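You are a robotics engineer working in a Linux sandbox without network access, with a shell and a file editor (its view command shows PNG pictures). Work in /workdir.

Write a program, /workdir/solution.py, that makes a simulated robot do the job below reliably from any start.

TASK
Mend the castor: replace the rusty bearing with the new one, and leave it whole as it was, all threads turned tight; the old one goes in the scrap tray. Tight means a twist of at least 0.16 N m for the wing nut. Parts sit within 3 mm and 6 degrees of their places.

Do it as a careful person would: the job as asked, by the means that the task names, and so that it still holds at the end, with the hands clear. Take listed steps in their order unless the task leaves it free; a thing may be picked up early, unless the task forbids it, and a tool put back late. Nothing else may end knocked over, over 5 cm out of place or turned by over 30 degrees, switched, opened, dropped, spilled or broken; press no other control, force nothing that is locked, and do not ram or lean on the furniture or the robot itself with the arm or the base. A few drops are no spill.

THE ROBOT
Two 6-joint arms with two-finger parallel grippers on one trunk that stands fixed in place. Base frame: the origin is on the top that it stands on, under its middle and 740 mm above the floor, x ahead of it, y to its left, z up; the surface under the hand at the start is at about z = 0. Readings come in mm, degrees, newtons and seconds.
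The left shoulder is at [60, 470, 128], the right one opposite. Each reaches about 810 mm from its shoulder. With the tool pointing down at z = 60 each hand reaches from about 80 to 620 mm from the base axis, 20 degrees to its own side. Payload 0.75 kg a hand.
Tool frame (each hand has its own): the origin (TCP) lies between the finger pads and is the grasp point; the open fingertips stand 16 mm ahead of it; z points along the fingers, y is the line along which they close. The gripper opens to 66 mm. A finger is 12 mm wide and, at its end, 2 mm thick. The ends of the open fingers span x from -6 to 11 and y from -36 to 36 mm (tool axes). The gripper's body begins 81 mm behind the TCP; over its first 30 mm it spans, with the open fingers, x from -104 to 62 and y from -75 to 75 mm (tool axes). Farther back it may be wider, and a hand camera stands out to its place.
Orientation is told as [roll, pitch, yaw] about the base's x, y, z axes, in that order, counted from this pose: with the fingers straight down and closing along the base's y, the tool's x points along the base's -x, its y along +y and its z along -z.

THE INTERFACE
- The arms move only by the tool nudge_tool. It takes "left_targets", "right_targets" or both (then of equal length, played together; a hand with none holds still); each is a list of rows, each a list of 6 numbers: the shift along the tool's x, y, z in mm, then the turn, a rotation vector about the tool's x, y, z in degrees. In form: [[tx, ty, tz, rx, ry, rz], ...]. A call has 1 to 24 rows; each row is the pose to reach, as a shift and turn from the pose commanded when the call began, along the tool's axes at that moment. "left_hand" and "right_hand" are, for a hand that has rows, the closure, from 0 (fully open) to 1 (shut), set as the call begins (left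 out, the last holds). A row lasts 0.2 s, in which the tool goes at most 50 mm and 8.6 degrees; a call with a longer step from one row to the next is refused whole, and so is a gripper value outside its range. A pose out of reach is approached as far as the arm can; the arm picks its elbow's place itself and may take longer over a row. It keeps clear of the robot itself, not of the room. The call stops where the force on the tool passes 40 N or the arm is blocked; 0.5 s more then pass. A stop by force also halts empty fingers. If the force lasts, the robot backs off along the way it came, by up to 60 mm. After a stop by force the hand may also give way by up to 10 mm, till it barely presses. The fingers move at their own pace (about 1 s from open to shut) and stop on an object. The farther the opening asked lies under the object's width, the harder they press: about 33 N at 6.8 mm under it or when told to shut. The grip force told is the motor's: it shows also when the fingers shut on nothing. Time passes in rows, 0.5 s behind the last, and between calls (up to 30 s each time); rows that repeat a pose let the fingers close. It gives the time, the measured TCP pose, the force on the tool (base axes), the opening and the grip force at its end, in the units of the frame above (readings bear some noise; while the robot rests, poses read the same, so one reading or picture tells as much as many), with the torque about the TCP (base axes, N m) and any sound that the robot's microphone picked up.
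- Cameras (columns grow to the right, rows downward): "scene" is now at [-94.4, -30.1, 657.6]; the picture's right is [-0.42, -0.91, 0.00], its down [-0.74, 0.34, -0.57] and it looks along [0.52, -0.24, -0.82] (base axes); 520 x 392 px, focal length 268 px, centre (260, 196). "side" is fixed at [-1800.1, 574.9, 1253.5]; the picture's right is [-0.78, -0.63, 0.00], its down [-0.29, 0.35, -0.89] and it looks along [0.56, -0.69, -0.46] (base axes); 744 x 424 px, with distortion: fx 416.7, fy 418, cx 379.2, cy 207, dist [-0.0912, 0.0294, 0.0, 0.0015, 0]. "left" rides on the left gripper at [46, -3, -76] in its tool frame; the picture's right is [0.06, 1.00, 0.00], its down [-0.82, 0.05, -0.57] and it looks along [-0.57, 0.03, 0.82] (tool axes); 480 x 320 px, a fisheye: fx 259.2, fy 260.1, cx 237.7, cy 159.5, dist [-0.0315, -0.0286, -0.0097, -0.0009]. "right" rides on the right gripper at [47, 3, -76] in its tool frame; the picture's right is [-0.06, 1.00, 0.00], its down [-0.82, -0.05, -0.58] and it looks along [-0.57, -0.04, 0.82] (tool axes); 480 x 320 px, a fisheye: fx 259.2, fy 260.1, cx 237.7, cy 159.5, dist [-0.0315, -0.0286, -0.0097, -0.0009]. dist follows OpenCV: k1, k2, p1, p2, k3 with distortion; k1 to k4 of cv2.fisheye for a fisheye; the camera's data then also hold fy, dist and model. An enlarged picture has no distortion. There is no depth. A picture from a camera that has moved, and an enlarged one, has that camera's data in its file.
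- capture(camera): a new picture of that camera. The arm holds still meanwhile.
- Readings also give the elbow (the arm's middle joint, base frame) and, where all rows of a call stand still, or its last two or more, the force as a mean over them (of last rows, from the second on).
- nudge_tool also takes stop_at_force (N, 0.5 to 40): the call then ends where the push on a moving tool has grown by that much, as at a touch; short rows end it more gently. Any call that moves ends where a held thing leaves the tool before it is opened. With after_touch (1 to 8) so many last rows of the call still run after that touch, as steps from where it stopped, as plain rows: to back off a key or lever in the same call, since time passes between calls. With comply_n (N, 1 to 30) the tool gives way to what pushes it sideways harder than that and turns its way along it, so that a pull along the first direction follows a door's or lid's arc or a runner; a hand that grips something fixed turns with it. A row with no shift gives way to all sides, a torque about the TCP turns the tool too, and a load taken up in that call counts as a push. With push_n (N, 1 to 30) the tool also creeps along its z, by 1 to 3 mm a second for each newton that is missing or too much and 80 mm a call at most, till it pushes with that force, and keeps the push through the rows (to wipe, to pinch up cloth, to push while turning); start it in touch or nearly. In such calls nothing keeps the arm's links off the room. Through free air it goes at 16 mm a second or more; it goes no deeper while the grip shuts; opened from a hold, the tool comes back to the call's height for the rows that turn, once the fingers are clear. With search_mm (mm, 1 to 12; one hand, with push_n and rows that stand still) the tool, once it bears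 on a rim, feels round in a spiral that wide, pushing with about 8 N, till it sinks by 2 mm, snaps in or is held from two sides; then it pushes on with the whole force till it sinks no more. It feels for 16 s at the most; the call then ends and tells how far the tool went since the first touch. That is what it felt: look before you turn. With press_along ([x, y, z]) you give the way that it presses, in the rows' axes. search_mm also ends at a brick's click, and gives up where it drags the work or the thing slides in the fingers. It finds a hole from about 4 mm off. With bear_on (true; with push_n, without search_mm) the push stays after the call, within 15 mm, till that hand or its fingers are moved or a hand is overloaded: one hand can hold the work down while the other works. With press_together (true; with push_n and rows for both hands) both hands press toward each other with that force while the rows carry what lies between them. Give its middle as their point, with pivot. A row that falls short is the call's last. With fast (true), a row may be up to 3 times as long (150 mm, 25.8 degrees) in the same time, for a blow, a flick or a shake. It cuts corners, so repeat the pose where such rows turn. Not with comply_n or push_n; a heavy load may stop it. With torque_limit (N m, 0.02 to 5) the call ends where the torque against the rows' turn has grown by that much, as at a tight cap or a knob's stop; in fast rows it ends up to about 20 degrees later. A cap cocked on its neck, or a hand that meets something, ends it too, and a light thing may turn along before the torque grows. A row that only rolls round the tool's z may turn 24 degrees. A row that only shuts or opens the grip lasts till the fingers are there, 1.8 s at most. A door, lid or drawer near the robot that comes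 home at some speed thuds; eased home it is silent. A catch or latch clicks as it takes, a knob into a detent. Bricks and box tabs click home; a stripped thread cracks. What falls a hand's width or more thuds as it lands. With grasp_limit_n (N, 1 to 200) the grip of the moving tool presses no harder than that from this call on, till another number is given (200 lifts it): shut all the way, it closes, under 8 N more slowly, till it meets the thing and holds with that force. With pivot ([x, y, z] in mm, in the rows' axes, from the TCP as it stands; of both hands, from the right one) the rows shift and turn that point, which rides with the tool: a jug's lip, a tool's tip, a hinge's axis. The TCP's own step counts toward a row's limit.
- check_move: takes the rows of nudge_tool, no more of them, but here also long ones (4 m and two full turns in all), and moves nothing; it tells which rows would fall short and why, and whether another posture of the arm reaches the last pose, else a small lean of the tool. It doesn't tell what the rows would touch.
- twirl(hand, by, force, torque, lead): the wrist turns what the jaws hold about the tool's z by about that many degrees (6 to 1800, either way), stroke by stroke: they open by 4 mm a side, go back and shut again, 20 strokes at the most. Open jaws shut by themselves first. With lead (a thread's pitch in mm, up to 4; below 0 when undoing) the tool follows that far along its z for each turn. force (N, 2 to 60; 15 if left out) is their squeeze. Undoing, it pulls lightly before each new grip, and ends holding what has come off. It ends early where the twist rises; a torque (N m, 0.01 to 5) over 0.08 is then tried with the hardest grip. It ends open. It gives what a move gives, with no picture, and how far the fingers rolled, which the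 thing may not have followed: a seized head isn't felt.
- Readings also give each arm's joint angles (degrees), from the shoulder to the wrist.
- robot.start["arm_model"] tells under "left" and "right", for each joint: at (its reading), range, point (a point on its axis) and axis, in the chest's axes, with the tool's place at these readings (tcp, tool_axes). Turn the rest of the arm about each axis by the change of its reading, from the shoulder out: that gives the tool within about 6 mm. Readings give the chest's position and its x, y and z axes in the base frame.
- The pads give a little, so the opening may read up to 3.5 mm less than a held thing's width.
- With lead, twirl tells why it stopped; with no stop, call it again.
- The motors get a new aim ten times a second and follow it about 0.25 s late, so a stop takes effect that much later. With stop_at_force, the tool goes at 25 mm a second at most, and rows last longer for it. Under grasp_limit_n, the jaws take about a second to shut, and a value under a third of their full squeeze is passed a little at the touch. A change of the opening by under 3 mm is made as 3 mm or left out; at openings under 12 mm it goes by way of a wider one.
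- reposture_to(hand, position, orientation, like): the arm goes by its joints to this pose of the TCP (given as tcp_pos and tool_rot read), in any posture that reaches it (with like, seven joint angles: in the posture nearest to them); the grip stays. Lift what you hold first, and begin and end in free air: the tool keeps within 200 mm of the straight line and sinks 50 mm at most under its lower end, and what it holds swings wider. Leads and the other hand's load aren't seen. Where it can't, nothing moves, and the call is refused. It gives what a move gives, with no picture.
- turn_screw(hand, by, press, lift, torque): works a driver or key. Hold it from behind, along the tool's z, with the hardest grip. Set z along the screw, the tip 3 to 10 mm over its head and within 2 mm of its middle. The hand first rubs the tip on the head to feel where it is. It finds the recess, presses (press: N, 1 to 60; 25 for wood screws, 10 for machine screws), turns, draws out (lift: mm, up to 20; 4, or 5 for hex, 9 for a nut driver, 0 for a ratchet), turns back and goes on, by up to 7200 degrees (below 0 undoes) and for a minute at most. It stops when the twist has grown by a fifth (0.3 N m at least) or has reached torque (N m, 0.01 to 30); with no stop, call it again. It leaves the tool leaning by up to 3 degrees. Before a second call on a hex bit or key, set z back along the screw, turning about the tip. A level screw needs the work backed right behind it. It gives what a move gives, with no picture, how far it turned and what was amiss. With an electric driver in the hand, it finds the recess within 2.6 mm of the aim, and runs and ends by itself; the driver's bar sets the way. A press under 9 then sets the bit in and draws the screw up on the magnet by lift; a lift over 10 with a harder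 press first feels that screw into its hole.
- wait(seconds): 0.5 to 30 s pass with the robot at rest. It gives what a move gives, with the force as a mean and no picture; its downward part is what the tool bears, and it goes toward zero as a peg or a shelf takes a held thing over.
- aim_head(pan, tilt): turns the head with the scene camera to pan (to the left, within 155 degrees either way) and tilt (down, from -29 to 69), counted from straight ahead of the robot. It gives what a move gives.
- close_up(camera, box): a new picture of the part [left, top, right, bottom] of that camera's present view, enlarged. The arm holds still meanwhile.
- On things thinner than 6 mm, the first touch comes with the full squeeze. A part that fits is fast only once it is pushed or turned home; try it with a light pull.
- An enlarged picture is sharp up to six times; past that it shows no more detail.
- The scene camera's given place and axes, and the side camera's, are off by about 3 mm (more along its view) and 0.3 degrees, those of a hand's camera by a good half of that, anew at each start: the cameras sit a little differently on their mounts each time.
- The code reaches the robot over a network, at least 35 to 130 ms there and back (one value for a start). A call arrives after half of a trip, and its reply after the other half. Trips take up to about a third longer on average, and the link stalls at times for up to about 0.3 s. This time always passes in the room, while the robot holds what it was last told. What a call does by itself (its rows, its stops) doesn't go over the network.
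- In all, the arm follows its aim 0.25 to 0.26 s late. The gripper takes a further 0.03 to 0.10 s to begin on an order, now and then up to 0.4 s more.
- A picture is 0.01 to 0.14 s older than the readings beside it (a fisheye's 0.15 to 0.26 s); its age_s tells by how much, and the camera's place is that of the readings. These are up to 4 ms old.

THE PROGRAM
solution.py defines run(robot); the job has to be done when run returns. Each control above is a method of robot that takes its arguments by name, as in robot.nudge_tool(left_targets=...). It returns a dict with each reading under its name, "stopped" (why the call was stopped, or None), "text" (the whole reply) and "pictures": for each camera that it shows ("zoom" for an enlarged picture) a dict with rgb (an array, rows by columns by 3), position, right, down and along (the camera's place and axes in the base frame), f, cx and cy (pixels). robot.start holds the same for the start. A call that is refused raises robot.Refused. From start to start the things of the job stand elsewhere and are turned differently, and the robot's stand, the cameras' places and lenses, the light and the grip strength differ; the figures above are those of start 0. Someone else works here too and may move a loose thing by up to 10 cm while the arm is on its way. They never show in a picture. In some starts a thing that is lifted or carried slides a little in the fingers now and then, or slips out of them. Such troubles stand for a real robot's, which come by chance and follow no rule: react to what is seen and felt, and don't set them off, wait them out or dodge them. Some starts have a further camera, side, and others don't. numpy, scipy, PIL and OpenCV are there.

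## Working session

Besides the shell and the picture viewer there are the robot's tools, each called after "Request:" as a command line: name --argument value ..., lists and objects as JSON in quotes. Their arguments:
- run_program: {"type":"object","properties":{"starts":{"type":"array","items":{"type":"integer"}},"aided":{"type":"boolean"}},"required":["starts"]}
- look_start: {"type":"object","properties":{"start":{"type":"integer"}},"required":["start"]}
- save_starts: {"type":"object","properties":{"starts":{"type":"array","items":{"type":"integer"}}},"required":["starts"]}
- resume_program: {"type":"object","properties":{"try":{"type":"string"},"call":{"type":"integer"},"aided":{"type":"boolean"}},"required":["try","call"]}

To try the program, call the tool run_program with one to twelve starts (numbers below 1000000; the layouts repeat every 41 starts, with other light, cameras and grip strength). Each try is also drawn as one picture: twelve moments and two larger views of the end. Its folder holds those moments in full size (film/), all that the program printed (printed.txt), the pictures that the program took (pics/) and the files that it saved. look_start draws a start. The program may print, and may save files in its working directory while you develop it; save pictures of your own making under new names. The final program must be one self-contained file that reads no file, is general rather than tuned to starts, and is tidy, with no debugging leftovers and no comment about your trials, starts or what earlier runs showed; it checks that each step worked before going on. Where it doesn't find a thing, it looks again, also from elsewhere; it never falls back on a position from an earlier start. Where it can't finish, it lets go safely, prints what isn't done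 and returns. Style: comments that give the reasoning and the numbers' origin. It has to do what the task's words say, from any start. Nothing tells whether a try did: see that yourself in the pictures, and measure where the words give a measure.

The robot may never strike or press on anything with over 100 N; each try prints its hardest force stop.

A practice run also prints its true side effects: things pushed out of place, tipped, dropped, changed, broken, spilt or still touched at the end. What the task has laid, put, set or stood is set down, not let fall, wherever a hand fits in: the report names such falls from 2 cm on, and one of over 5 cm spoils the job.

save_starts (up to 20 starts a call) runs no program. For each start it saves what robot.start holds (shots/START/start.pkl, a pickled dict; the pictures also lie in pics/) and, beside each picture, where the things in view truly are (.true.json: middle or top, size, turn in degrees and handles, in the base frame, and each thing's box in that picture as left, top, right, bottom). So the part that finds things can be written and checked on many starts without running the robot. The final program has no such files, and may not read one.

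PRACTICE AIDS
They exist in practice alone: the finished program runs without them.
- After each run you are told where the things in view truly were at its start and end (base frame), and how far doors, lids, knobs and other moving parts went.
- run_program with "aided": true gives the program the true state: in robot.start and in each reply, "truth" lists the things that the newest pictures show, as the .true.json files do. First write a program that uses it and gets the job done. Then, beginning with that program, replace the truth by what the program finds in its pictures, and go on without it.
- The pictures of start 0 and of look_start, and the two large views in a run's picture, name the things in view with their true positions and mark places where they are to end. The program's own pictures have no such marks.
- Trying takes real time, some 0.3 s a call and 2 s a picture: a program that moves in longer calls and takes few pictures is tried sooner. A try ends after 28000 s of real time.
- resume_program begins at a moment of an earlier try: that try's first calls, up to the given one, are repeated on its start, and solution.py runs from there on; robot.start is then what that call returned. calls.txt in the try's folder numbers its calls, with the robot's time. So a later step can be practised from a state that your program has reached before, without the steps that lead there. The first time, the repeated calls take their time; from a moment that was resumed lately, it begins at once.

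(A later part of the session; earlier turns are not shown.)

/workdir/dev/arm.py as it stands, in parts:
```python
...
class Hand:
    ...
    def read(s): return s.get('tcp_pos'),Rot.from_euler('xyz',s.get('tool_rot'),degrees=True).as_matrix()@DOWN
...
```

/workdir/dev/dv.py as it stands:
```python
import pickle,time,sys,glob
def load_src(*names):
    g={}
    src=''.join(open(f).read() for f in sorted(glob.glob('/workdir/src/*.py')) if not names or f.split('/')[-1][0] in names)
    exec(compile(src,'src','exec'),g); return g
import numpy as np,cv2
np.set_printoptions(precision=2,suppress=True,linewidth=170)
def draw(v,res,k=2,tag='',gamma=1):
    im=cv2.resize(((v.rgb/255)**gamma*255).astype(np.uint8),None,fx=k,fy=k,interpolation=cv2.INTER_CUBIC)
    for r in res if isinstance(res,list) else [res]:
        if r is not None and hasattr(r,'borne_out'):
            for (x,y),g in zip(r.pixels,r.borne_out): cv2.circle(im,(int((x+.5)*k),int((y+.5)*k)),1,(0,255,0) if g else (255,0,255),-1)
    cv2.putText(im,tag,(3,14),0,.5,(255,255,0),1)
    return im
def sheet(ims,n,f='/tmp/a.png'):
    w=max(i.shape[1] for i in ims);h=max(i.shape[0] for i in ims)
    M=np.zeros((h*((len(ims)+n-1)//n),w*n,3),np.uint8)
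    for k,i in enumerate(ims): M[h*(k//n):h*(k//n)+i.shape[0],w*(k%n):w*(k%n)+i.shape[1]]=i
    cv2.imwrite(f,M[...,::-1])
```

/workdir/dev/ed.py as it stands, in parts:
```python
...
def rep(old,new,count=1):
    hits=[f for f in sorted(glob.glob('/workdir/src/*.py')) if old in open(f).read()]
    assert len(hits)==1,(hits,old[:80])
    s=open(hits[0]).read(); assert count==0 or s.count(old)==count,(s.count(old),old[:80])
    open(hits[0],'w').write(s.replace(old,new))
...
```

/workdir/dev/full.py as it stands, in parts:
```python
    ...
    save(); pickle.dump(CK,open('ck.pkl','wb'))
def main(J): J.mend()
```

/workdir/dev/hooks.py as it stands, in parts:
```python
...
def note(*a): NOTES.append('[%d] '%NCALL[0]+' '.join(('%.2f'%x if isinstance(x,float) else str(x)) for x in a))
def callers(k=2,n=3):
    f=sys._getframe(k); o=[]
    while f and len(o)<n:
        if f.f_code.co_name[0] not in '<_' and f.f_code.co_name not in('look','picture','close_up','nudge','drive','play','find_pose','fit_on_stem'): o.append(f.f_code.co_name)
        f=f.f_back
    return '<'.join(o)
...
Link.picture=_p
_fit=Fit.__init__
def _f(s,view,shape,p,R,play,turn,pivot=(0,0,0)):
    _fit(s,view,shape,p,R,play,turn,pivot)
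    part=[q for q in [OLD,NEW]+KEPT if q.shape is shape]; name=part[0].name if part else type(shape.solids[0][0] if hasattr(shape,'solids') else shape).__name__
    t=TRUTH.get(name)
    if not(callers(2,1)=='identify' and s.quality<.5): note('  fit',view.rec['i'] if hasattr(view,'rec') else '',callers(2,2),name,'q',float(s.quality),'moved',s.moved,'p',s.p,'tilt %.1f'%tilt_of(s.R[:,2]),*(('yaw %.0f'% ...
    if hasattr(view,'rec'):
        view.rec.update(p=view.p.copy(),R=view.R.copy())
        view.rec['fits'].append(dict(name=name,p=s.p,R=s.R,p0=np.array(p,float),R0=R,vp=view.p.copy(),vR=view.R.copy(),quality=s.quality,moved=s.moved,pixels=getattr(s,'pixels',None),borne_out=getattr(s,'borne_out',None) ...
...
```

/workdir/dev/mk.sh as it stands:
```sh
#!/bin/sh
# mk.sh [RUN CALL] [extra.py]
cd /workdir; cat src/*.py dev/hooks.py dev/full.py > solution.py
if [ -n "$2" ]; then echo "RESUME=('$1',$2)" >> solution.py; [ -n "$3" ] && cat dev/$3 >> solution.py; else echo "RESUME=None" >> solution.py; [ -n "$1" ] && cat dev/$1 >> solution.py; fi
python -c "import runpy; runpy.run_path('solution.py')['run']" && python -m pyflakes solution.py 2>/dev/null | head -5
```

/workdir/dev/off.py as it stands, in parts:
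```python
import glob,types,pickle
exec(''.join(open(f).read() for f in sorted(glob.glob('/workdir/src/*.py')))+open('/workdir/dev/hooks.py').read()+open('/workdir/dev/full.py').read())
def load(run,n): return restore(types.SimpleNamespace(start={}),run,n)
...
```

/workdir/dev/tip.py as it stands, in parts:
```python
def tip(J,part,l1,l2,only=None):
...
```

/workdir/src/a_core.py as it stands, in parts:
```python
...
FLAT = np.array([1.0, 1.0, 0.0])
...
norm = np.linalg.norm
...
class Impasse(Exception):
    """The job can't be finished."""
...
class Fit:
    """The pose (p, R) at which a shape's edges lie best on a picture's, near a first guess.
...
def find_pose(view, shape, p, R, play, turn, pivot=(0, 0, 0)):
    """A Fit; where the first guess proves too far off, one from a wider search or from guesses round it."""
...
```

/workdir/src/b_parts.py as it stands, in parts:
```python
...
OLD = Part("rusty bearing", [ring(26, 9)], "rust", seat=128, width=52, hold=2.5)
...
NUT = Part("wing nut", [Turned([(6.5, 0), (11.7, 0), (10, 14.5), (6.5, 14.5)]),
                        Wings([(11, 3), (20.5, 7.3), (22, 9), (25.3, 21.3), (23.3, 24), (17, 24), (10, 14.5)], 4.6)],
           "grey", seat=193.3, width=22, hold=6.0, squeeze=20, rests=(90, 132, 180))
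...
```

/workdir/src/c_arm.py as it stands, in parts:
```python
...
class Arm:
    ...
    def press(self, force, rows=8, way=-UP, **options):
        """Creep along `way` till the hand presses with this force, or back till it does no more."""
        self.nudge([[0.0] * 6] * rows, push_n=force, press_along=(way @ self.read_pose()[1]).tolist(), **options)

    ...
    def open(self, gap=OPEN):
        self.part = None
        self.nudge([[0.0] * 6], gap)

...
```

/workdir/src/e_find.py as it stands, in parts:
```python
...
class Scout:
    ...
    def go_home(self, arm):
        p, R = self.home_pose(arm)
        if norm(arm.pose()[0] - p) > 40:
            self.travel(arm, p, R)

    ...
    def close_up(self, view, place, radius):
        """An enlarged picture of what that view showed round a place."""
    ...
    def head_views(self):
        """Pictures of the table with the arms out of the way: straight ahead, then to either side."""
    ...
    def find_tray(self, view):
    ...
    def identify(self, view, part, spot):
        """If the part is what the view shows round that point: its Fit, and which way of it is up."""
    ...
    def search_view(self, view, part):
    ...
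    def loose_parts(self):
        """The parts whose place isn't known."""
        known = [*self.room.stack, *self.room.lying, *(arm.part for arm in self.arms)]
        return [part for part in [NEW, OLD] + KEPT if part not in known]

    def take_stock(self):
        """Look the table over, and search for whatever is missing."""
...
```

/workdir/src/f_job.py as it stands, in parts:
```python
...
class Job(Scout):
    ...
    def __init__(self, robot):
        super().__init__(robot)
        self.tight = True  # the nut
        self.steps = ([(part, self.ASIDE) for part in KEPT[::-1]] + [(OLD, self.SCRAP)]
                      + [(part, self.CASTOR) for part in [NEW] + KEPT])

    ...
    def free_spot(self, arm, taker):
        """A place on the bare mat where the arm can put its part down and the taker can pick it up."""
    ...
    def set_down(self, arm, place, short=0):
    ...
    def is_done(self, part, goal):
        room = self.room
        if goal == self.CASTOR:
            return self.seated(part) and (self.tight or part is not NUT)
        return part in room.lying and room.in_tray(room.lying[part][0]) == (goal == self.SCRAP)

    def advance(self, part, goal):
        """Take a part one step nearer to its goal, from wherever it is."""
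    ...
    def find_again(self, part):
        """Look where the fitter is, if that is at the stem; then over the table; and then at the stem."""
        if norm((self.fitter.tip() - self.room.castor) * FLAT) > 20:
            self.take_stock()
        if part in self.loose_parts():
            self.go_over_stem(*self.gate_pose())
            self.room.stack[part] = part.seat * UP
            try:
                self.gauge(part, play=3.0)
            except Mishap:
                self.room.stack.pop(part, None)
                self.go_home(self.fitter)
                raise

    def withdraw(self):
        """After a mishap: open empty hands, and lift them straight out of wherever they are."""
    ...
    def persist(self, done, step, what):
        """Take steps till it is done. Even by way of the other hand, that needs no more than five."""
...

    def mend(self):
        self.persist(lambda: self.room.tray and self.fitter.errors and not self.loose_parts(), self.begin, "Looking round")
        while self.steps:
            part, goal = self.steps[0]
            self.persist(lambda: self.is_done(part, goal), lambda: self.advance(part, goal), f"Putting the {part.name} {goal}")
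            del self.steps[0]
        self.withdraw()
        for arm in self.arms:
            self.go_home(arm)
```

```bash
cd /workdir; cat src/a_core.py
```

```text
"""Mends the castor: takes it apart down to the rusty bearing, scraps that, and builds it up anew.

The head's camera tells where things lie. The arms' readings are millimetres and degrees off, so
each grip and each threading is guided by the hand's own camera: the parts' outlines are fitted
to the picture's edges, and the readings are corrected by the result. Units: mm, degrees, N.
"""
import contextlib
import itertools

import cv2
import numpy as np
from scipy import ndimage
from scipy.spatial.transform import Rotation

UP = np.array([0.0, 0.0, 1.0])
FLAT = np.array([1.0, 1.0, 0.0])
LEVEL = np.eye(3)
DOWN = np.diag([-1.0, 1.0, -1.0])  # the tool's axes at roll = pitch = yaw = 0
norm = np.linalg.norm


class Mishap(Exception):
    """A step went otherwise than planned: look again, and try anew."""


class Impasse(Exception):
    """The job can't be finished."""


def unit(v):
    return np.asarray(v, float) / np.maximum(norm(v, axis=-1, keepdims=True), 1e-12)


def rot(x=0.0, y=0.0, z=0.0):
    """The matrix of a rotation vector in degrees."""
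    return Rotation.from_rotvec([x, y, z], degrees=True).as_matrix()


def rotvec(R):
    return Rotation.from_matrix(R).as_rotvec(degrees=True)


def bearing_of(v):
    """The compass angle of a vector about the vertical, in degrees."""
    return np.degrees(np.arctan2(v[1], v[0]))


def toward(angle):
    return rot(z=angle)[:, 0]


def circle(radius, count=12):
    return radius * np.array([toward(360 * i / count) for i in range(count)])


def wrap(angle, period=360.0):
    return (angle + period / 2) % period - period / 2


def tilt_of(axis):
    return np.degrees(np.arccos(np.clip(axis[2], -1, 1)))


def tipped(axes):
    return tilt_of(axes[:, 2]) > 7


def righting(axis):
    """The shortest rotation that makes a unit vector vertical."""
    return rot(*unit(np.cross(axis, UP)) * tilt_of(axis))


def levelled(axes, up=UP):
    """These axes, turned so that `up`, a direction told in them, is vertical."""
    return righting(axes @ up) @ axes


def tool_axes(heading, lean, spin=0.0):
    """Fingers down, their tips leaning toward `heading`; with no spin they close square to it."""
    return rot(z=heading) @ rot(y=-lean) @ DOWN @ rot(z=spin)


# ---------------------------------------------------------------------------------------------
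# Pictures, and shapes fitted to their edges
# ---------------------------------------------------------------------------------------------

class View:
    """A picture with its camera, pinhole or fisheye."""

    def __init__(self, picture, camera, mat_hue):
        self.rgb, self.camera, self.mat_hue = np.asarray(picture["rgb"]), camera, mat_hue
        self.size = np.array(self.rgb.shape[1::-1])
        self.p = np.array(picture["position"], float)
        u, _, vt = np.linalg.svd(np.array([picture[k] for k in ("right", "down", "along")]).T)
        self.R = u @ vt
        self.f = np.array([picture["f"], picture.get("fy", picture["f"])], float)
        self.c = np.array([picture["cx"], picture["cy"]]) - 0.5  # array indices are pixel centres
        self.dist = picture["dist"] if picture.get("model") == "fisheye" else None
        self.blockers = []  # shapes in the way, with their poses in the camera's frame
        self.gradients = {}

    def stretch(self, angle):
        return 1 + sum(k * angle ** (2 * i + 2) for i, k in enumerate(self.dist))

    def project(self, points):
        q = (np.asarray(points, float) - self.p) @ self.R
        if self.dist is None:
            return q[..., :2] / np.maximum(q[..., 2:], 1e-3) * self.f + self.c
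        # The fisheye's polynomial holds to 1.2 rad, which lies beyond the picture's corners.
        angle = np.minimum(np.arctan2(norm(q[..., :2], axis=-1, keepdims=True), q[..., 2:]), 1.2)
        return unit(q[..., :2]) * angle * self.stretch(angle) * self.f + self.c

    def ray(self, pixels):
        m = (np.asarray(pixels, float) - self.c) / self.f
        radius = norm(m, axis=-1, keepdims=True)
        angle = np.arctan(radius)
        if self.dist is not None:
            for _ in range(12):
                angle = np.minimum(radius / self.stretch(angle), 1.2)
        return np.concatenate([unit(m) * np.sin(angle), np.cos(angle)], -1) @ self.R.T

    def on_plane(self, pixels, z):
        ray = self.ray(pixels)
        return self.p + ray * (z - self.p[2]) / np.minimum(ray[..., 2:], -1e-3)

    def block(self, shape, p, R):
        self.blockers.append((shape, self.R.T @ (p - self.p), self.R.T @ R))

    def shows(self, points):
        pixels, sight = self.project(points), (points - self.p) @ self.R
        seen = ((pixels > 3) & (pixels < self.size - 4)).all(-1)
        if self.dist is not None:
            seen &= norm((pixels - self.c) / self.f, axis=-1) < 0.96  # the fisheye's corners are black
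        for shape, p, R in self.blockers:
            # Only the stretch of each line of sight that passes the shape needs to be followed.
            near = unit(sight[seen]) * np.minimum(norm(sight[seen], axis=1, keepdims=True), norm(p) + 35)
            seen[seen] = ~shape.hides((near - p) @ R, -R.T @ p)
        return seen

    def colour(self, points):
        """Red and blue against green, in logarithms and counted from the mat's, and log brightness.

        The first two are a hue that stays the same in shadow and under any colour cast.
        """
        image = np.log(cv2.GaussianBlur(self.rgb.astype(np.float32), (0, 0), 1.0) + 6)
        red, green, blue = np.moveaxis(sample(image, np.atleast_3d(self.project(points).T).T), -1, 0)
        colour = np.stack([red - green, blue - green, (red + green + blue) / 3], -1)
        return colour.reshape(np.shape(points)) - [*self.mat_hue, 0]

    def edge_strength(self, pixels, normals, offsets, blur):
        """For each edge point, how much of an edge along it there is at each offset across it."""
        if blur not in self.gradients:
            # The root evens out the contrast between dark and bright parts.
            image = np.sqrt(self.rgb.astype(np.float32) / 255 + 0.02)
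            image = cv2.GaussianBlur(image, (0, 0), blur)
            self.gradients[blur] = [cv2.Sobel(image, -1, dx, 1 - dx, ksize=1) * blur / 2
                                    for dx in (1, 0)]
        nx, ny = normals[:, None, :1], normals[:, None, 1:]
        across = pixels[:, None] + normals[:, None] * np.asarray(offsets)[:, None]
        along = np.concatenate([ny, -nx], -1) * 1.5 * blur
        gx, gy = (sum(sample(g, across + k * along) for k in (-1, 0, 1)) / 3
                  for g in self.gradients[blur])
        return np.maximum(norm(gx * nx + gy * ny, axis=2) - 1.5 * norm(gx * ny - gy * nx, axis=2), 0)


def sample(image, pixels):
    pixels = np.asarray(pixels, np.float32)
    return cv2.remap(image, pixels[..., 0], pixels[..., 1], cv2.INTER_LINEAR)


class Turned:
    """A solid of revolution about z; its outline runs anticlockwise in (radius, height)."""
    CELL = 0.2  # mm, of the raster that tells inside from outside
    STEP = 1.6  # mm between edge points

    def __init__(self, outline):
        self.outline = np.array(outline, float)
        self.floor = self.outline[:, 1].min() - 1
        corners = (self.outline - [0, self.floor]) / self.CELL
        corners[corners[:, 0] == 0, 0] = -10
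        raster = np.zeros(corners.max(0)[::-1].astype(int) + 5, np.uint8)
        cv2.fillPoly(raster, [np.round(corners * 16).astype(np.int32)], 1, shift=4)
        # Shrunk by a cell, so that a solid doesn't hide its own visible edges.
        self.raster = cv2.erode(raster, np.ones((3, 3), np.uint8)).astype(bool)

    def section(self, radius, height):
        rows, columns = self.raster.shape
        return self.raster[np.clip(np.round((height - self.floor) / self.CELL), 0, rows - 1).astype(int),
                           np.minimum(np.round(radius / self.CELL), columns - 1).astype(int)]

    def holds(self, points):
        return self.section(np.hypot(points[..., 0], points[..., 1]), points[..., 2])

    def corners(self):
        return np.vstack([circle(r) + z * UP for r, z in self.outline])

    def edges(self, eye):
        """Points, tangents and weights of the contours and sharp rims that face the eye."""
        sides = np.roll(self.outline, -1, 0) - self.outline
        normals = unit(sides[:, ::-1] * [1, -1])
        eye_radius, eye_angle = max(np.hypot(*eye[:2]), 1e-6), np.arctan2(eye[1], eye[0])
        for i, (r, z) in enumerate(self.outline):
            if r > 0:
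                t = np.linspace(0, 2 * np.pi, int(2 * np.pi * r / self.STEP), endpoint=False)
                before, after = (n[0] * (eye_radius * np.cos(t) - r) + n[1] * (eye[2] - z) > 0
                                 for n in (normals[i - 1], normals[i]))
                contour = (before != after) & (sides[i - 1] @ normals[i] > 0)
                keep = contour | (before & after & (normals[i - 1] @ normals[i] < 0.8))
                t = t[keep] + eye_angle
                # A rim between two visible faces is fainter and less sure than a contour.
                yield (np.c_[r * np.cos(t), r * np.sin(t), np.full(len(t), z)],
                       np.c_[-np.sin(t), np.cos(t), 0 * t], np.where(contour[keep], 1, 0.5))
            count = int(norm(sides[i]) / self.STEP + 0.5)
            if normals[i, 0] > 1e-3 and count:
                cosine = (r - normals[i, 1] * (eye[2] - z) / normals[i, 0]) / eye_radius
                line = self.outline[i] + np.outer((np.arange(count) + 0.5) / count, sides[i])
                for sign in (1, -1) if abs(cosine) < 1 else ():
                    plane = np.array([toward(np.degrees(eye_angle + sign * np.arccos(cosine))), UP])
                    yield line @ plane, np.tile(unit(sides[i]) @ plane, (count, 1)), np.ones(count)


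class Wings(Turned):
    """Two flat wings along x with that outline and thickness."""

    def __init__(self, outline, thickness):
        super().__init__(outline)
        self.half = thickness / 2

    def holds(self, points):
        return self.section(abs(points[..., 0]), points[..., 2]) & (abs(points[..., 1]) < self.half - 0.2)

    def corners(self):
        return np.array([(x * r, y * self.half, z) for r, z in self.outline for x in (-1, 1) for y in (-1, 1)])

    def edges(self, eye):
        for start, side in zip(self.outline, np.diff(self.outline, axis=0)):
            count = int(norm(side) / self.STEP + 1)
            line = start + np.outer((np.arange(count) + 0.5) / count, side)
            for plane in (np.array([[1.0, 0, 0], UP]), np.array([[-1.0, 0, 0], UP])):
                for y in (-self.half, self.half):
                    yield (line @ plane + [0, y, 0], np.tile(unit(side) @ plane, (count, 1)),
                           np.full(count, 0.7))


class Box:
    """A block between two corners, perhaps with another one as a hollow in it."""

    def __init__(self, low, high, hollow=None):
        self.low, self.high, self.hollow = np.array(low, float), np.array(high, float), hollow

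    def holds(self, points, skin=0.3):
        inside = ((points > self.low + skin) & (points < self.high - skin)).all(-1)
        return inside & ~self.hollow.holds(points, -skin) if self.hollow else inside

    def edges(self, eye):
        """The level edges, short of the corners, which may be rounded."""
        for axis, across in ((0, 1), (1, 0)):
            along = np.arange(self.low[axis] + 7, self.high[axis] - 7, 4.0)
            for side, level in itertools.product((self.low, self.high), repeat=2):
                points = np.outer(along, LEVEL[axis]) + side[across] * LEVEL[across] + level[2] * UP
                yield points, np.tile(LEVEL[axis], (len(along), 1)), np.ones(len(along))
        if self.hollow:
            yield from self.hollow.edges(eye)


class Shape:
    """Solids, each with its offset from the shape's origin."""
    STRIDES = np.r_[np.arange(0.5, 10, 0.5), np.arange(10, 120, 1.2)]  # mm along a line of sight

    def __init__(self, solids=(), placed=()):
        self.solids = [(solid, np.zeros(3)) for solid in solids] + list(placed)

    def hides(self, points, eye):
        sight = points[:, None] + unit(eye - points)[:, None] * self.STRIDES[:, None]
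        return np.any([solid.holds(sight - at).any(1) for solid, at in self.solids], 0)

    def edges(self, eye):
        pieces = [(points + at, tangents, weights) for solid, at in self.solids
                  for points, tangents, weights in solid.edges(eye - at)]
        points, tangents, weights = map(np.concatenate, zip(*pieces))
        seen = ~self.hides(points, eye)
        return points[seen], tangents[seen], weights[seen]


class Fit:
    """The pose (p, R) at which a shape's edges lie best on a picture's, near a first guess.

    `play` (mm) and `turn` (degrees, about `pivot`) tell how unsure that guess is along the
    base's axes. `quality` is the share of the visible edges that the picture bears out.
    """
    # A shape in its true pose has some 0.7 to 0.9, since steel mirrors the mat and so loses
    # edges; chance gives up to about 0.45.
    GOOD, FAIR = 0.65, 0.52

    def __init__(self, view, shape, p, R, play, turn, pivot=(0, 0, 0)):
        self.view, self.shape, self.pivot = view, shape, np.array(pivot, float)
        self.p, self.R, self.moved, self.quality = np.array(p, float), R, np.zeros(6), 0.0
        self.prior = np.r_[np.broadcast_to(play, 3), np.broadcast_to(turn, 3)] + 1e-4
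        spread, random = np.diag(self.prior), np.random.default_rng(0)
        for blur in (2.0, 1.4):
            if not self.linearise():
                return
            self.search(spread, blur, random)
            # What is left to find afterwards: half the first guess's spread, or some 3 pixels.
            known = np.diag(4 / self.prior ** 2) + self.J.T @ self.J / len(self.J) / 9
            spread = np.linalg.cholesky(np.linalg.inv(known))
        for reach in (4.0, 3.0, 2.5, 2.5):
            if not self.linearise():
                return
            self.refine(reach)

    def linearise(self):
        """Project the edges; J tells how far each moves across itself per mm and degree."""
        view = self.view
        points, tangents, weights = self.shape.edges(self.R.T @ (view.p - self.p))
        points, tangents = points @ self.R.T + self.p, tangents @ self.R.T
        seen = view.shows(points)
        points, tangents, self.weights = points[seen], tangents[seen], weights[seen]
        self.pixels = view.project(points)
        self.normals = unit(view.project(points + 0.05 * tangents) - self.pixels)[:, ::-1] * [-1, 1]
        shift = np.stack([((view.project(points + 0.05 * axis) - self.pixels) * self.normals).sum(1)
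                          for axis in np.eye(3)], 1) / 0.05
        self.J = np.c_[shift, np.radians(np.cross(points - self.p - self.R @ self.pivot, shift))]
        return len(points) >= 20

    def step(self, change):
        pivot = self.p + self.R @ self.pivot
        self.R = rot(*change[3:]) @ self.R
        self.p = pivot + change[:3] - self.R @ self.pivot
        self.moved += change

    def search(self, spread, blur, random):
        """Try random poses in ever smaller clouds round the best ones."""
        reach = int(np.clip(3 * norm(self.J @ spread, axis=1).max() + 4, 6, 90))
        strength = self.view.edge_strength(self.pixels, self.normals,
                                           np.arange(-reach, reach + 0.1, 0.5), blur)
        strength /= strength + 0.015  # about the picture's grain: any clear edge counts alike
        strength -= 0.7 * ndimage.uniform_filter1d(strength, 41, axis=1, mode="nearest")  # clutter
        strength *= self.weights[:, None] / self.weights.sum()
        best = np.zeros((1, 6))
        for scale, count in ((1, 5000), (0.4, 2500), (0.2, 1500), (0.08, 1000)):
            cloud = random.normal(size=(count, 6)) @ spread.T * scale
            tried = np.vstack([best, best[random.integers(len(best), size=count)] + cloud])
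            cells = np.clip(np.round((tried @ self.J.T + reach) * 2), 0, 4 * reach).astype(int)
            score = strength[np.arange(len(strength)), cells].sum(1)
            score -= 0.004 * (((self.moved + tried) / self.prior) ** 2).sum(1)
            best = tried[np.argsort(-score)[:max(3, int(60 * scale))]]
        self.step(best[0])

    def refine(self, reach):
        """Pull each point to the nearest clear edge within `reach` pixels, by robust least squares."""
        offsets = np.arange(-reach - 0.5, reach + 0.6, 0.5)
        strength = self.view.edge_strength(self.pixels, self.normals, offsets, 1.0)
        middle = strength[:, 1:-1]
        appeal = middle / (middle + 0.02) * np.exp(-0.85 * (offsets[1:-1] / reach) ** 2)
        appeal *= (middle >= strength[:, :-2]) & (middle > strength[:, 2:])
        peak = appeal.argmax(1) + 1
        a, b, c = (strength[np.arange(len(peak)), peak + k] for k in (-1, 0, 1))
        clear = np.clip(b / 0.012 - 0.25, 0, 1) * (appeal.max(1) > 0)
        miss = np.where(clear > 0, offsets[peak] + 0.25 * (a - c) / np.minimum(a - 2 * b + c, -1e-9), 0)
        change = np.zeros(6)
        for _ in range(5):
            # Neighbouring points err alike, so all together count as 60 at most.
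            w = self.weights * clear * min(1, 60 / len(miss)) / (1 + ((miss - self.J @ change) / 0.9) ** 2) ** 2
            change = np.linalg.solve(self.J.T @ (self.J * w[:, None]) + np.diag(self.prior ** -2),
                                     self.J.T @ (w * miss) - self.moved / self.prior ** 2)
        self.step(change)
        self.borne_out = (clear > 0.3) & (abs(miss - self.J @ change) < 1.5)
        self.quality = self.weights @ self.borne_out / self.weights.sum()


def find_pose(view, shape, p, R, play, turn, pivot=(0, 0, 0)):
    """A Fit; where the first guess proves too far off, one from a wider search or from guesses round it."""
    best = Fit(view, shape, p, R, play, turn, pivot)
    tries = [(p, wider, Fit.GOOD) for wider in (2, 4)]
    tries += [(p + view.R @ aside * play, 1.5, Fit.FAIR + 0.04) for aside in np.vstack([circle(3, 6), circle(6, 12)])]
    for start, wider, enough in tries:
        if best.quality < enough:
            rough = Fit(view, shape, start, R, np.multiply(play, wider), np.multiply(turn, wider ** 0.7), pivot)
            fine = Fit(view, shape, rough.p, rough.R, play, turn, pivot)
            best = fine if fine.quality > best.quality + 0.05 else best
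    return best
```

```bash
cd /workdir/dev; cat ed.py; cat > /tmp/e.py <<'EOF'
from ed import *
rep('''        self.tight = True  # the nut
''','''        self.tight = True  # the nut
        self.searches, self.reviewed = 0, False  # how often running a part was looked for in vain; see review
''')
rep('''        if norm((self.fitter.tip() - self.room.castor) * FLAT) > 20:
            self.take_stock()
        if part in self.loose_parts():
''','''        self.searches += 1
        if self.searches > 5:
            raise Impasse(f"the {part.name} is nowhere to be seen")
        if norm((self.fitter.tip() - self.room.castor) * FLAT) > 20:
            self.take_stock()
        if part in self.loose_parts():
''')
rep('''                self.go_home(self.fitter)
                raise
''','''                self.go_home(self.fitter)
                raise
        self.searches = 0
''')
s=open('/workdir/src/f_job.py').read()
i=s.index('    def mend(self):')
s=s[:i]+'''    def work(self):
        while self.steps:
            part, goal = self.steps[0]
            self.persist(lambda: self.is_done(part, goal), lambda: self.advance(part, goal), f"Putting the {part.name} {goal}")
            del self.steps[0]

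    def review(self):
        """A last look, with the hands clear: someone may have moved the scrap or its tray meanwhile."""
        self.withdraw()
        room, view = self.room, next(self.head_views())
        self.find_tray(view)
        place, axes = last = room.lying.pop(OLD)
        middle = place + axes @ OLD.middle
        if self.identify(self.close_up(view, middle, 60), OLD, middle) or not self.search_view(view, OLD):
            room.lying[OLD] = last  # it is still there, or hidden from the head
        self.reviewed = True

    def mend(self):
        self.persist(lambda: self.room.tray and self.fitter.errors and not self.loose_parts(), self.begin, "Looking round")
        for _ in range(3):
            self.work()
            self.reviewed = False
            self.persist(lambda: self.reviewed, self.review, "Looking the work over")
            if self.is_done(OLD, self.SCRAP):
                return
            self.steps = [(OLD, self.SCRAP)]
        raise Impasse("the rusty bearing doesn't stay in the tray")

    def give_up(self):
        """Put down whatever the hands hold, on a free place if that can be done, and take them away."""
        for attempt, arm in itertools.product(range(4), self.arms):
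            with contextlib.suppress(Mishap, Impasse):
                if arm.part and attempt == 3:
                    for _ in range(5):
                        arm.press(3, rows=24)  # down to whatever is below, by up to 80 mm a call
                    arm.open()
                self.withdraw()
                if arm.part:
                    self.set_down(arm, *self.free_spot(arm, arm))
                self.go_home(arm)

    def carry_out(self):
        try:
            self.mend()
            print("The castor is mended, and the rusty bearing lies in the scrap tray.")
        except Impasse as impasse:
            self.give_up()
            print(f"Given up: {impasse}.")
            for part, goal in self.steps:
                print(f"Not done: putting the {part.name} {goal}" + " and tightening it" * (part is NUT and goal == self.CASTOR))


def run(robot):
    Job(robot).carry_out()
'''
open('/workdir/src/f_job.py','w').write(s)
EOF
PYTHONPATH=. python /tmp/e.py; cd /workdir; sed -i 's/def main(J): J.mend()/def main(J): J.carry_out()/' dev/full.py
python - <<'EOF'
s=open('/workdir/dev/hooks.py').read()
s=s.replace("if not(callers(2,1)=='identify' and s.quality<.5): note(","if not(s.quality<.5 and (callers(2,1)=='identify' or sys._getframe(1).f_lineno not in FIRST)): note(")
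s=s.replace("_fit=Fit.__init__\n","_fit=Fit.__init__\nFIRST=range(find_pose.__code__.co_firstlineno,find_pose.__code__.co_firstlineno+3)\n")
open('/workdir/dev/hooks.py','w').write(s)
EOF
dev/mk.sh; ls runs | tail -5; du -sh runs; df -h /workdir | tail -1; nproc
```

```text
import glob
def rep(old,new,count=1):
    hits=[f for f in sorted(glob.glob('/workdir/src/*.py')) if old in open(f).read()]
    assert len(hits)==1,(hits,old[:80])
    s=open(hits[0]).read(); assert count==0 or s.count(old)==count,(s.count(old),old[:80])
    open(hits[0],'w').write(s.replace(old,new))
def redef(name,new,indent='    '):
    """replace a whole method/function by name"""
    import re
    pat=re.compile(r'^(?:%s@\w+\n)?%sdef %s\(.*?(?=^%s(?:def |@|# -----|class )|^\S|\Z)'%(indent,indent,name,indent),re.S|re.M)
    hits=[(f,m) for f in sorted(glob.glob('/workdir/src/*.py')) for m in pat.finditer(open(f).read())]
    assert len(hits)==1,(name,[h[0] for h in hits])
    f,m=hits[0]; s=open(f).read(); tail=m.group(0)[len(m.group(0).rstrip('\n')):]
    open(f,'w').write(s[:m.start()]+(new.strip('\n')+tail if new else '')+s[m.end():])
055_start31
056_start31
057_start31
058_start31
059_start31
1.5G	runs
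/dev/vda        252G  3.2G   79G   4% /
2
```

Request:
run_program --starts '[11,31,10,4]' --aided true

```text
start 11: the program ran to its end; ended at 4072 s after 2408 calls; force stops 0; side effects: none; picture: runs/060_start11/film.png
truly, at the start (base frame, mm): new bearing middle [191.0, -237.0, 5.0], turned 100.0 degrees; top race middle [350.0, 20.0, 141.0], turned -90.0 degrees; dust cover middle [350.0, 20.0, 151.0], turned -90.0 degrees; steel sleeve middle [350.0, 20.0, 172.0], turned -90.0 degrees; red bumper middle [350.0, 20.0, 168.0], turned -90.0 degrees; thick washer middle [350.0, 20.0, 190.0], turned -90.0 degrees; wing nut middle [350.0, 20.0, 206.0], turned -90.0 degrees; rusty bearing middle [350.0, 20.0, 133.0], turned -90.0 degrees; castor scrap top [315.0, -187.0, 4.0], turned -175.0 degrees; letter o tile middle [320.0, 465.0, 29.0], turned -90.0 degrees; rupee tile middle [235.0, 465.0, 29.0], turned -90.0 degrees; figure nine tile middle [320.0, 535.0, 29.0], turned -90.0 degrees; letter y tile middle [235.0, 535.0, 29.0], turned -90.0 degrees; figure one tile middle [405.0, 535.0, 29.0], turned -90.0 degrees; letter i tile middle [320.0, 605.0, 29.0], turned -90.0 degrees; tile stand middle [320.0, 535.0, 8.0], turned -90.0 degrees
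truly, at the end (base frame, mm): new bearing middle [350.0, 20.0, 133.0], turned -136.0 degrees; top race middle [350.0, 20.0, 141.0], turned -89.0 degrees; dust cover middle [349.0, 21.0, 151.0], turned -89.0 degrees; steel sleeve middle [350.0, 20.0, 172.0], turned -81.0 degrees; red bumper middle [350.0, 21.0, 168.0], turned -89.0 degrees; thick washer middle [351.0, 20.0, 190.0], turned -52.0 degrees; wing nut middle [350.0, 20.0, 206.0], turned 54.0 degrees; rusty bearing middle [318.0, -183.0, 9.0], turned 44.0 degrees; castor scrap top [315.0, -185.0, 4.0], turned -175.0 degrees; rupee tile middle [235.0, 465.0, 29.0], turned -90.0 degrees; letter o tile middle [320.0, 465.0, 29.0], turned -90.0 degrees; letter y tile middle [235.0, 535.0, 29.0], turned -90.0 degrees; figure nine tile middle [320.0, 535.0, 29.0], turned -90.0 degrees; tile stand middle [320.0, 535.0, 8.0], turned -90.0 degrees; letter p tile middle [235.0, 605.0, 29.0], turned -90.0 degrees; figure one tile middle [405.0, 535.0, 29.0], turned -90.0 degrees
Putting the wing nut on the castor: the fingers are 28 mm apart on the wing nut
Putting the wing nut on the castor: the fingers are 17 mm apart on the wing nut
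Putting the wing nut on the castor: the wing nut doesn't get tight
Putting the wing nut on the castor: the fingers are 28 mm apart on the wing nut
Putting the wing nut on the castor: the fingers are 28 mm apart on the wing nut
Putting the wing nut on the castor: the fingers are 28 mm apart on the wing nut
Putting the wing nut on the castor: the fingers are 28 mm apart on the wing nut
Putting the wing nut on the castor: the fingers are 28 mm apart on the wing nut
Putting the wing nut on the castor: the fingers are 28 mm apart on the wing nut
Putting the wing nut on the castor: the fingers are 28 mm apart on the wing nut
Putting the wing nut on the castor: the fingers are 28 mm apart on the wing nut
Putting the wing nut on the castor: the fingers are 28 mm apart on the wing nut
Putting the wing nut on the castor: the wing nut doesn't get tight
Putting the wing nut on the castor: the fingers are 28 mm apart on the wing nut
Given up: Putting the wing nut on the castor: the fingers are 28 mm apart on the wing nut.
Not done: putting the wing nut on the castor and tightening it
left [('wing nut', 'on the castor')] calls 2408 pics 343 real 3382 cpu 148

start 31: the program ran to its end; ended at 1211 s after 741 calls; force stops 0; side effects: none; picture: runs/060_start31/film.png
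truly, at the start (base frame, mm): new bearing middle [436.0, 76.0, 5.0], turned 11.0 degrees; top race middle [350.0, 70.0, 141.0], turned -90.0 degrees; dust cover middle [350.0, 70.0, 151.0], turned -90.0 degrees; steel sleeve middle [350.0, 70.0, 172.0], turned -90.0 degrees; red bumper middle [350.0, 70.0, 168.0], turned -90.0 degrees; thick washer middle [350.0, 70.0, 190.0], turned -90.0 degrees; wing nut middle [350.0, 70.0, 206.0], turned -90.0 degrees; rusty bearing middle [350.0, 70.0, 133.0], turned -90.0 degrees; castor scrap top [290.0, -212.0, 4.0], turned 103.0 degrees; letter o tile middle [320.0, 515.0, 29.0], turned -90.0 degrees; rupee tile middle [235.0, 515.0, 29.0], turned -90.0 degrees; figure nine tile middle [320.0, 585.0, 29.0], turned -90.0 degrees; letter y tile middle [235.0, 585.0, 29.0], turned -90.0 degrees; figure one tile middle [405.0, 585.0, 29.0], turned -90.0 degrees; tile stand middle [320.0, 585.0, 8.0], turned -90.0 degrees; letter i tile middle [320.0, 655.0, 29.0], turned -90.0 degrees
truly, at the end (base frame, mm): new bearing middle [350.0, 69.0, 133.0], turned 103.0 degrees; top race middle [350.0, 69.0, 141.0], turned -94.0 degrees; dust cover middle [351.0, 70.0, 151.0], turned -98.0 degrees; red bumper middle [350.0, 71.0, 168.0], turned -93.0 degrees; thick washer middle [350.0, 71.0, 190.0], turned -89.0 degrees; wing nut middle [350.0, 70.0, 206.0], turned 122.0 degrees; rusty bearing middle [292.0, -213.0, 9.0], turned -144.0 degrees; castor scrap top [290.0, -212.0, 4.0], turned 103.0 degrees; rupee tile middle [235.0, 515.0, 29.0], turned -90.0 degrees; letter o tile middle [320.0, 515.0, 29.0], turned -90.0 degrees; scrap tray middle [290.0, -212.0, 14.0], turned 103.0 degrees; letter y tile middle [235.0,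 585.0, 29.0], turned -90.0 degrees; figure nine tile middle [320.0, 585.0, 29.0], turned -90.0 degrees; tile stand middle [320.0, 585.0, 8.0], turned -90.0 degrees; leaflet middle [529.0, -262.0, 133.0], turned -82.0 degrees; figure one tile middle [405.0, 585.0, 29.0], turned -90.0 degrees
The castor is mended, and the rusty bearing lies in the scrap tray.
left [] calls 741 pics 128 real 1118 cpu 44

start 10: the program ran to its end; ended at 1179 s after 739 calls; force stops 0; side effects: none; picture: runs/060_start10/film.png
truly, at the start (base frame, mm): new bearing middle [243.0, 62.0, 5.0], turned -71.0 degrees; top race middle [350.0, 70.0, 141.0], turned -90.0 degrees; dust cover middle [350.0, 70.0, 151.0], turned -90.0 degrees; red bumper middle [350.0, 70.0, 168.0], turned -90.0 degrees; thick washer middle [350.0, 70.0, 190.0], turned -90.0 degrees; wing nut middle [350.0, 70.0, 206.0], turned -90.0 degrees; rusty bearing middle [350.0, 70.0, 133.0], turned -90.0 degrees; castor scrap top [311.0, -158.0, 4.0], turned 107.0 degrees; green pump head middle [277.0, -660.0, 14.0], turned -90.0 degrees; pump spring middle [410.0, -705.0, 34.0], turned -90.0 degrees; leaflet middle [555.0, -249.0, 133.0], turned -85.0 degrees; screw collar middle [290.0, -745.0, 14.0], turned -90.0 degrees; draining block middle [410.0, -735.0, 20.0], turned -90.0 degrees; pump plunger middle [410.0, -760.0, 41.0], turned -90.0 degrees; scrap tray middle [311.0, -158.0, 14.0], turned 107.0 degrees
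truly, at the end (base frame, mm): new bearing middle [350.0, 69.0, 133.0], turned -74.0 degrees; top race middle [350.0, 69.0, 141.0], turned -77.0 degrees; dust cover middle [349.0, 70.0, 151.0], turned -83.0 degrees; red bumper middle [349.0, 71.0, 168.0], turned -90.0 degrees; thick washer middle [350.0, 71.0, 190.0], turned -92.0 degrees; wing nut middle [350.0, 70.0, 206.0], turned 122.0 degrees; rusty bearing middle [305.0, -159.0, 9.0], turned -151.0 degrees; castor scrap top [303.0, -159.0, 4.0], turned 107.0 degrees; rupee tile middle [235.0, 515.0, 29.0], turned -90.0 degrees; letter o tile middle [320.0, 515.0, 29.0], turned -90.0 degrees; letter y tile middle [235.0, 585.0, 29.0], turned -90.0 degrees; figure nine tile middle [320.0, 585.0, 29.0], turned -90.0 degrees; tile stand middle [320.0, 585.0, 8.0], turned -90.0 degrees; scrap tray middle [303.0, -159.0, 14.0], turned 107.0 degrees; figure one tile middle [405.0, 585.0, 29.0], turned -90.0 degrees; letter p tile middle [235.0, 655.0, 29.0], turned -90.0 degrees
Putting the rusty bearing in the scrap tray: the rusty bearing isn't under the hand
The castor is mended, and the rusty bearing lies in the scrap tray.
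left [] calls 739 pics 128 real 1009 cpu 48

start 4: the program ran to its end; ended at 1405 s after 864 calls; force stops 1, the hardest at 40 N; side effects: none; picture: runs/060_start4/film.png
truly, at the start (base frame, mm): new bearing middle [242.0, -70.0, 5.0], turned 57.0 degrees; top race middle [400.0, 70.0, 141.0], turned -90.0 degrees; dust cover middle [400.0, 70.0, 151.0], turned -90.0 degrees; steel sleeve middle [400.0, 70.0, 172.0], turned -90.0 degrees; red bumper middle [400.0, 70.0, 168.0], turned -90.0 degrees; thick washer middle [400.0, 70.0, 190.0], turned -90.0 degrees; wing nut middle [400.0, 70.0, 206.0], turned -90.0 degrees; rusty bearing middle [400.0, 70.0, 133.0], turned -90.0 degrees; castor scrap top [380.0, -230.0, 4.0], turned -90.0 degrees; green pump head middle [327.0, -660.0, 14.0], turned -90.0 degrees; valve ball middle [460.0, -650.0, 44.0], turned -90.0 degrees; scrap tray middle [380.0, -230.0, 14.0], turned -90.0 degrees; pump spring middle [460.0, -705.0, 34.0], turned -90.0 degrees; screw collar middle [340.0, -745.0, 14.0], turned -90.0 degrees; leaflet middle [601.0, -261.0, 133.0], turned -100.0 degrees; draining block middle [460.0, -735.0, 20.0], turned -90.0 degrees
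truly, at the end (base frame, mm): new bearing middle [400.0, 70.0, 133.0], turned 88.0 degrees; top race middle [399.0, 70.0, 141.0], turned -93.0 degrees; dust cover middle [400.0, 70.0, 151.0], turned -67.0 degrees; red bumper middle [399.0, 71.0, 168.0], turned -91.0 degrees; thick washer middle [400.0, 70.0, 190.0], turned -86.0 degrees; wing nut middle [400.0, 70.0, 206.0], turned 129.0 degrees; rusty bearing middle [378.0, -223.0, 9.0], turned 65.0 degrees; castor scrap top [375.0, -225.0, 4.0], turned -90.0 degrees; rupee tile middle [285.0, 515.0, 29.0], turned -90.0 degrees; letter o tile middle [370.0, 515.0, 29.0], turned -90.0 degrees; letter y tile middle [285.0, 585.0, 29.0], turned -90.0 degrees; figure nine tile middle [370.0, 585.0, 29.0], turned -90.0 degrees; scrap tray middle [375.0, -225.0, 14.0], turned -90.0 degrees; tile stand middle [370.0, 585.0, 8.0], turned -90.0 degrees; letter p tile middle [285.0, 655.0, 29.0], turned -90.0 degrees; figure one tile middle [455.0, 585.0, 29.0], turned -90.0 degrees
Putting the new bearing on the castor: stopped in row 8 (left hand): the force on the tool passed its limit at 40 N (the readings are from after the stop); the commanded pose is now the measured one
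Putting the red bumper on the castor: the red bumper can't be lined up
Putting the wing nut on the castor: the wing nut isn't on the stem
Putting the wing nut on the castor: the wing nut binds before it is down
The castor is mended, and the rusty bearing lies in the scrap tray.
left [] calls 864 pics 154 real 1348 cpu 111
```

```bash
cd /workdir; grep -E "STEP|MISHAP" runs/060_start11/notes.txt | cut -c1-150 | tail -42
```

```text
[385] == STEP new bearing lying -> on the castor t 605 cpu 22
[397] == STEP new bearing held -> on the castor t 628 cpu 23
[427] == STEP top race lying -> on the castor t 695 cpu 24
[441] == STEP top race held -> on the castor t 715 cpu 24
[468] == STEP dust cover lying -> on the castor t 753 cpu 25
[481] == STEP dust cover held -> on the castor t 772 cpu 25
[511] == STEP steel sleeve lying -> on the castor t 814 cpu 27
[524] == STEP steel sleeve held -> on the castor t 832 cpu 27
[551] == STEP red bumper lying -> on the castor t 887 cpu 28
[563] == STEP red bumper held -> on the castor t 904 cpu 29
[591] == STEP thick washer lying -> on the castor t 941 cpu 30
[605] == STEP thick washer held -> on the castor t 961 cpu 31
[625] == STEP wing nut lying -> on the castor t 989 cpu 32
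[637] == STEP wing nut held -> on the castor t 1008 cpu 33
[666] == STEP wing nut stem -> on the castor t 1045 cpu 35
[832] !! MISHAP the fingers are 28 mm apart on the wing nut take<grip_nut<stroke<tighten
[835] == STEP wing nut stem -> on the castor t 1328 cpu 45
[883] !! MISHAP the fingers are 17 mm apart on the wing nut take<grip_nut<stroke<tighten
[886] == STEP wing nut stem -> on the castor t 1416 cpu 49
[1106] !! MISHAP the wing nut doesn't get tight tighten<advance<persist<work
[1108] == STEP wing nut stem -> on the castor t 1806 cpu 65
[1203] !! MISHAP the fingers are 28 mm apart on the wing nut take<grip_nut<stroke<tighten
[1206] == STEP wing nut stem -> on the castor t 1976 cpu 71
[1231] !! MISHAP the fingers are 28 mm apart on the wing nut take<grip_nut<stroke<tighten
[1234] == STEP wing nut stem -> on the castor t 2024 cpu 73
[1289] !! MISHAP the fingers are 28 mm apart on the wing nut take<grip_nut<stroke<tighten
[1292] == STEP wing nut stem -> on the castor t 2125 cpu 77
[1335] !! MISHAP the fingers are 28 mm apart on the wing nut take<grip_nut<stroke<tighten
[1338] == STEP wing nut stem -> on the castor t 2204 cpu 80
[1467] !! MISHAP the fingers are 28 mm apart on the wing nut take<grip_nut<stroke<tighten
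[1470] == STEP wing nut stem -> on the castor t 2433 cpu 89
[1679] !! MISHAP the fingers are 28 mm apart on the wing nut take<grip_nut<stroke<tighten
[1682] == STEP wing nut stem -> on the castor t 2806 cpu 104
[1818] !! MISHAP the fingers are 28 mm apart on the wing nut take<grip_nut<stroke<tighten
[1821] == STEP wing nut stem -> on the castor t 3050 cpu 112
[1872] !! MISHAP the fingers are 28 mm apart on the wing nut take<grip_nut<stroke<tighten
[1875] == STEP wing nut stem -> on the castor t 3142 cpu 115
[2070] !! MISHAP the fingers are 28 mm apart on the wing nut take<grip_nut<stroke<tighten
[2073] == STEP wing nut stem -> on the castor t 3486 cpu 127
[2298] !! MISHAP the wing nut doesn't get tight tighten<advance<persist<work
[2300] == STEP wing nut stem -> on the castor t 3882 cpu 141
[2404] !! MISHAP the fingers are 28 mm apart on the wing nut take<grip_nut<stroke<tighten
```

```bash
cd /workdir; ls runs/060_start11; cat runs/060_start11/printed.txt | tail -5; cat dev/show.py; cat dev/off.py
```

```text
calls.txt
ck.pkl
film
film.png
log.pkl
notes.txt
pics
printed.txt
solution.py
Putting the wing nut on the castor: the wing nut doesn't get tight
Putting the wing nut on the castor: the fingers are 28 mm apart on the wing nut
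Given up: Putting the wing nut on the castor: the fingers are 28 mm apart on the wing nut.
Not done: putting the wing nut on the castor and tightening it
left [('wing nut', 'on the castor')] calls 2408 pics 343 real 3382 cpu 148
from dv import *
import re,types
def load(run):
    L=pickle.load(open(glob.glob(f'/workdir/runs/{run}*/log.pkl')[0],'rb'))
    for r in L: r['rgb']=cv2.imdecode(r['rgb'],1)
    return L
if __name__=='__main__':
    L=load(sys.argv[1]); pat=sys.argv[2]; n=int(sys.argv[3]) if len(sys.argv)>3 else 3; k=float(sys.argv[4]) if len(sys.argv)>4 else 1; fits=len(sys.argv)<6
    ims=[]
    for i,r in enumerate(L):
        if re.search(pat,f"{i}#{r['tag']}#{r['camera']}#{r['n']}"):
            F=[types.SimpleNamespace(**f) for f in r['fits'] if f['borne_out'] is not None] if fits else []
            ims.append(draw(types.SimpleNamespace(rgb=r['rgb']),F[-2:],k,f"{i} {r['tag']} c{r['n']} "+' '.join('%.2f'%f.quality for f in F),.75))
    sheet(ims,n)
import glob,types,pickle
exec(''.join(open(f).read() for f in sorted(glob.glob('/workdir/src/*.py')))+open('/workdir/dev/hooks.py').read()+open('/workdir/dev/full.py').read())
def load(run,n): return restore(types.SimpleNamespace(start={}),run,n)
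def pics(run):
    L=pickle.load(open(glob.glob(f'/workdir/runs/{run}*/log.pkl')[0],'rb')); return L
def view_of(r):
    R=r.get('R',r['R0']); v=View(dict(rgb=cv2.imdecode(r['rgb'],1),position=r.get('p',r['p0']),right=R[:,0],down=R[:,1],along=R[:,2],f=r['f'][0],fy=r['f'][1],cx=r['c'][0]+.5,cy=r['c'][1]+.5,dist=r['dist'],model='fisheye' if r['dist'] is not None else None),r['camera'],r['hue']); return v
```

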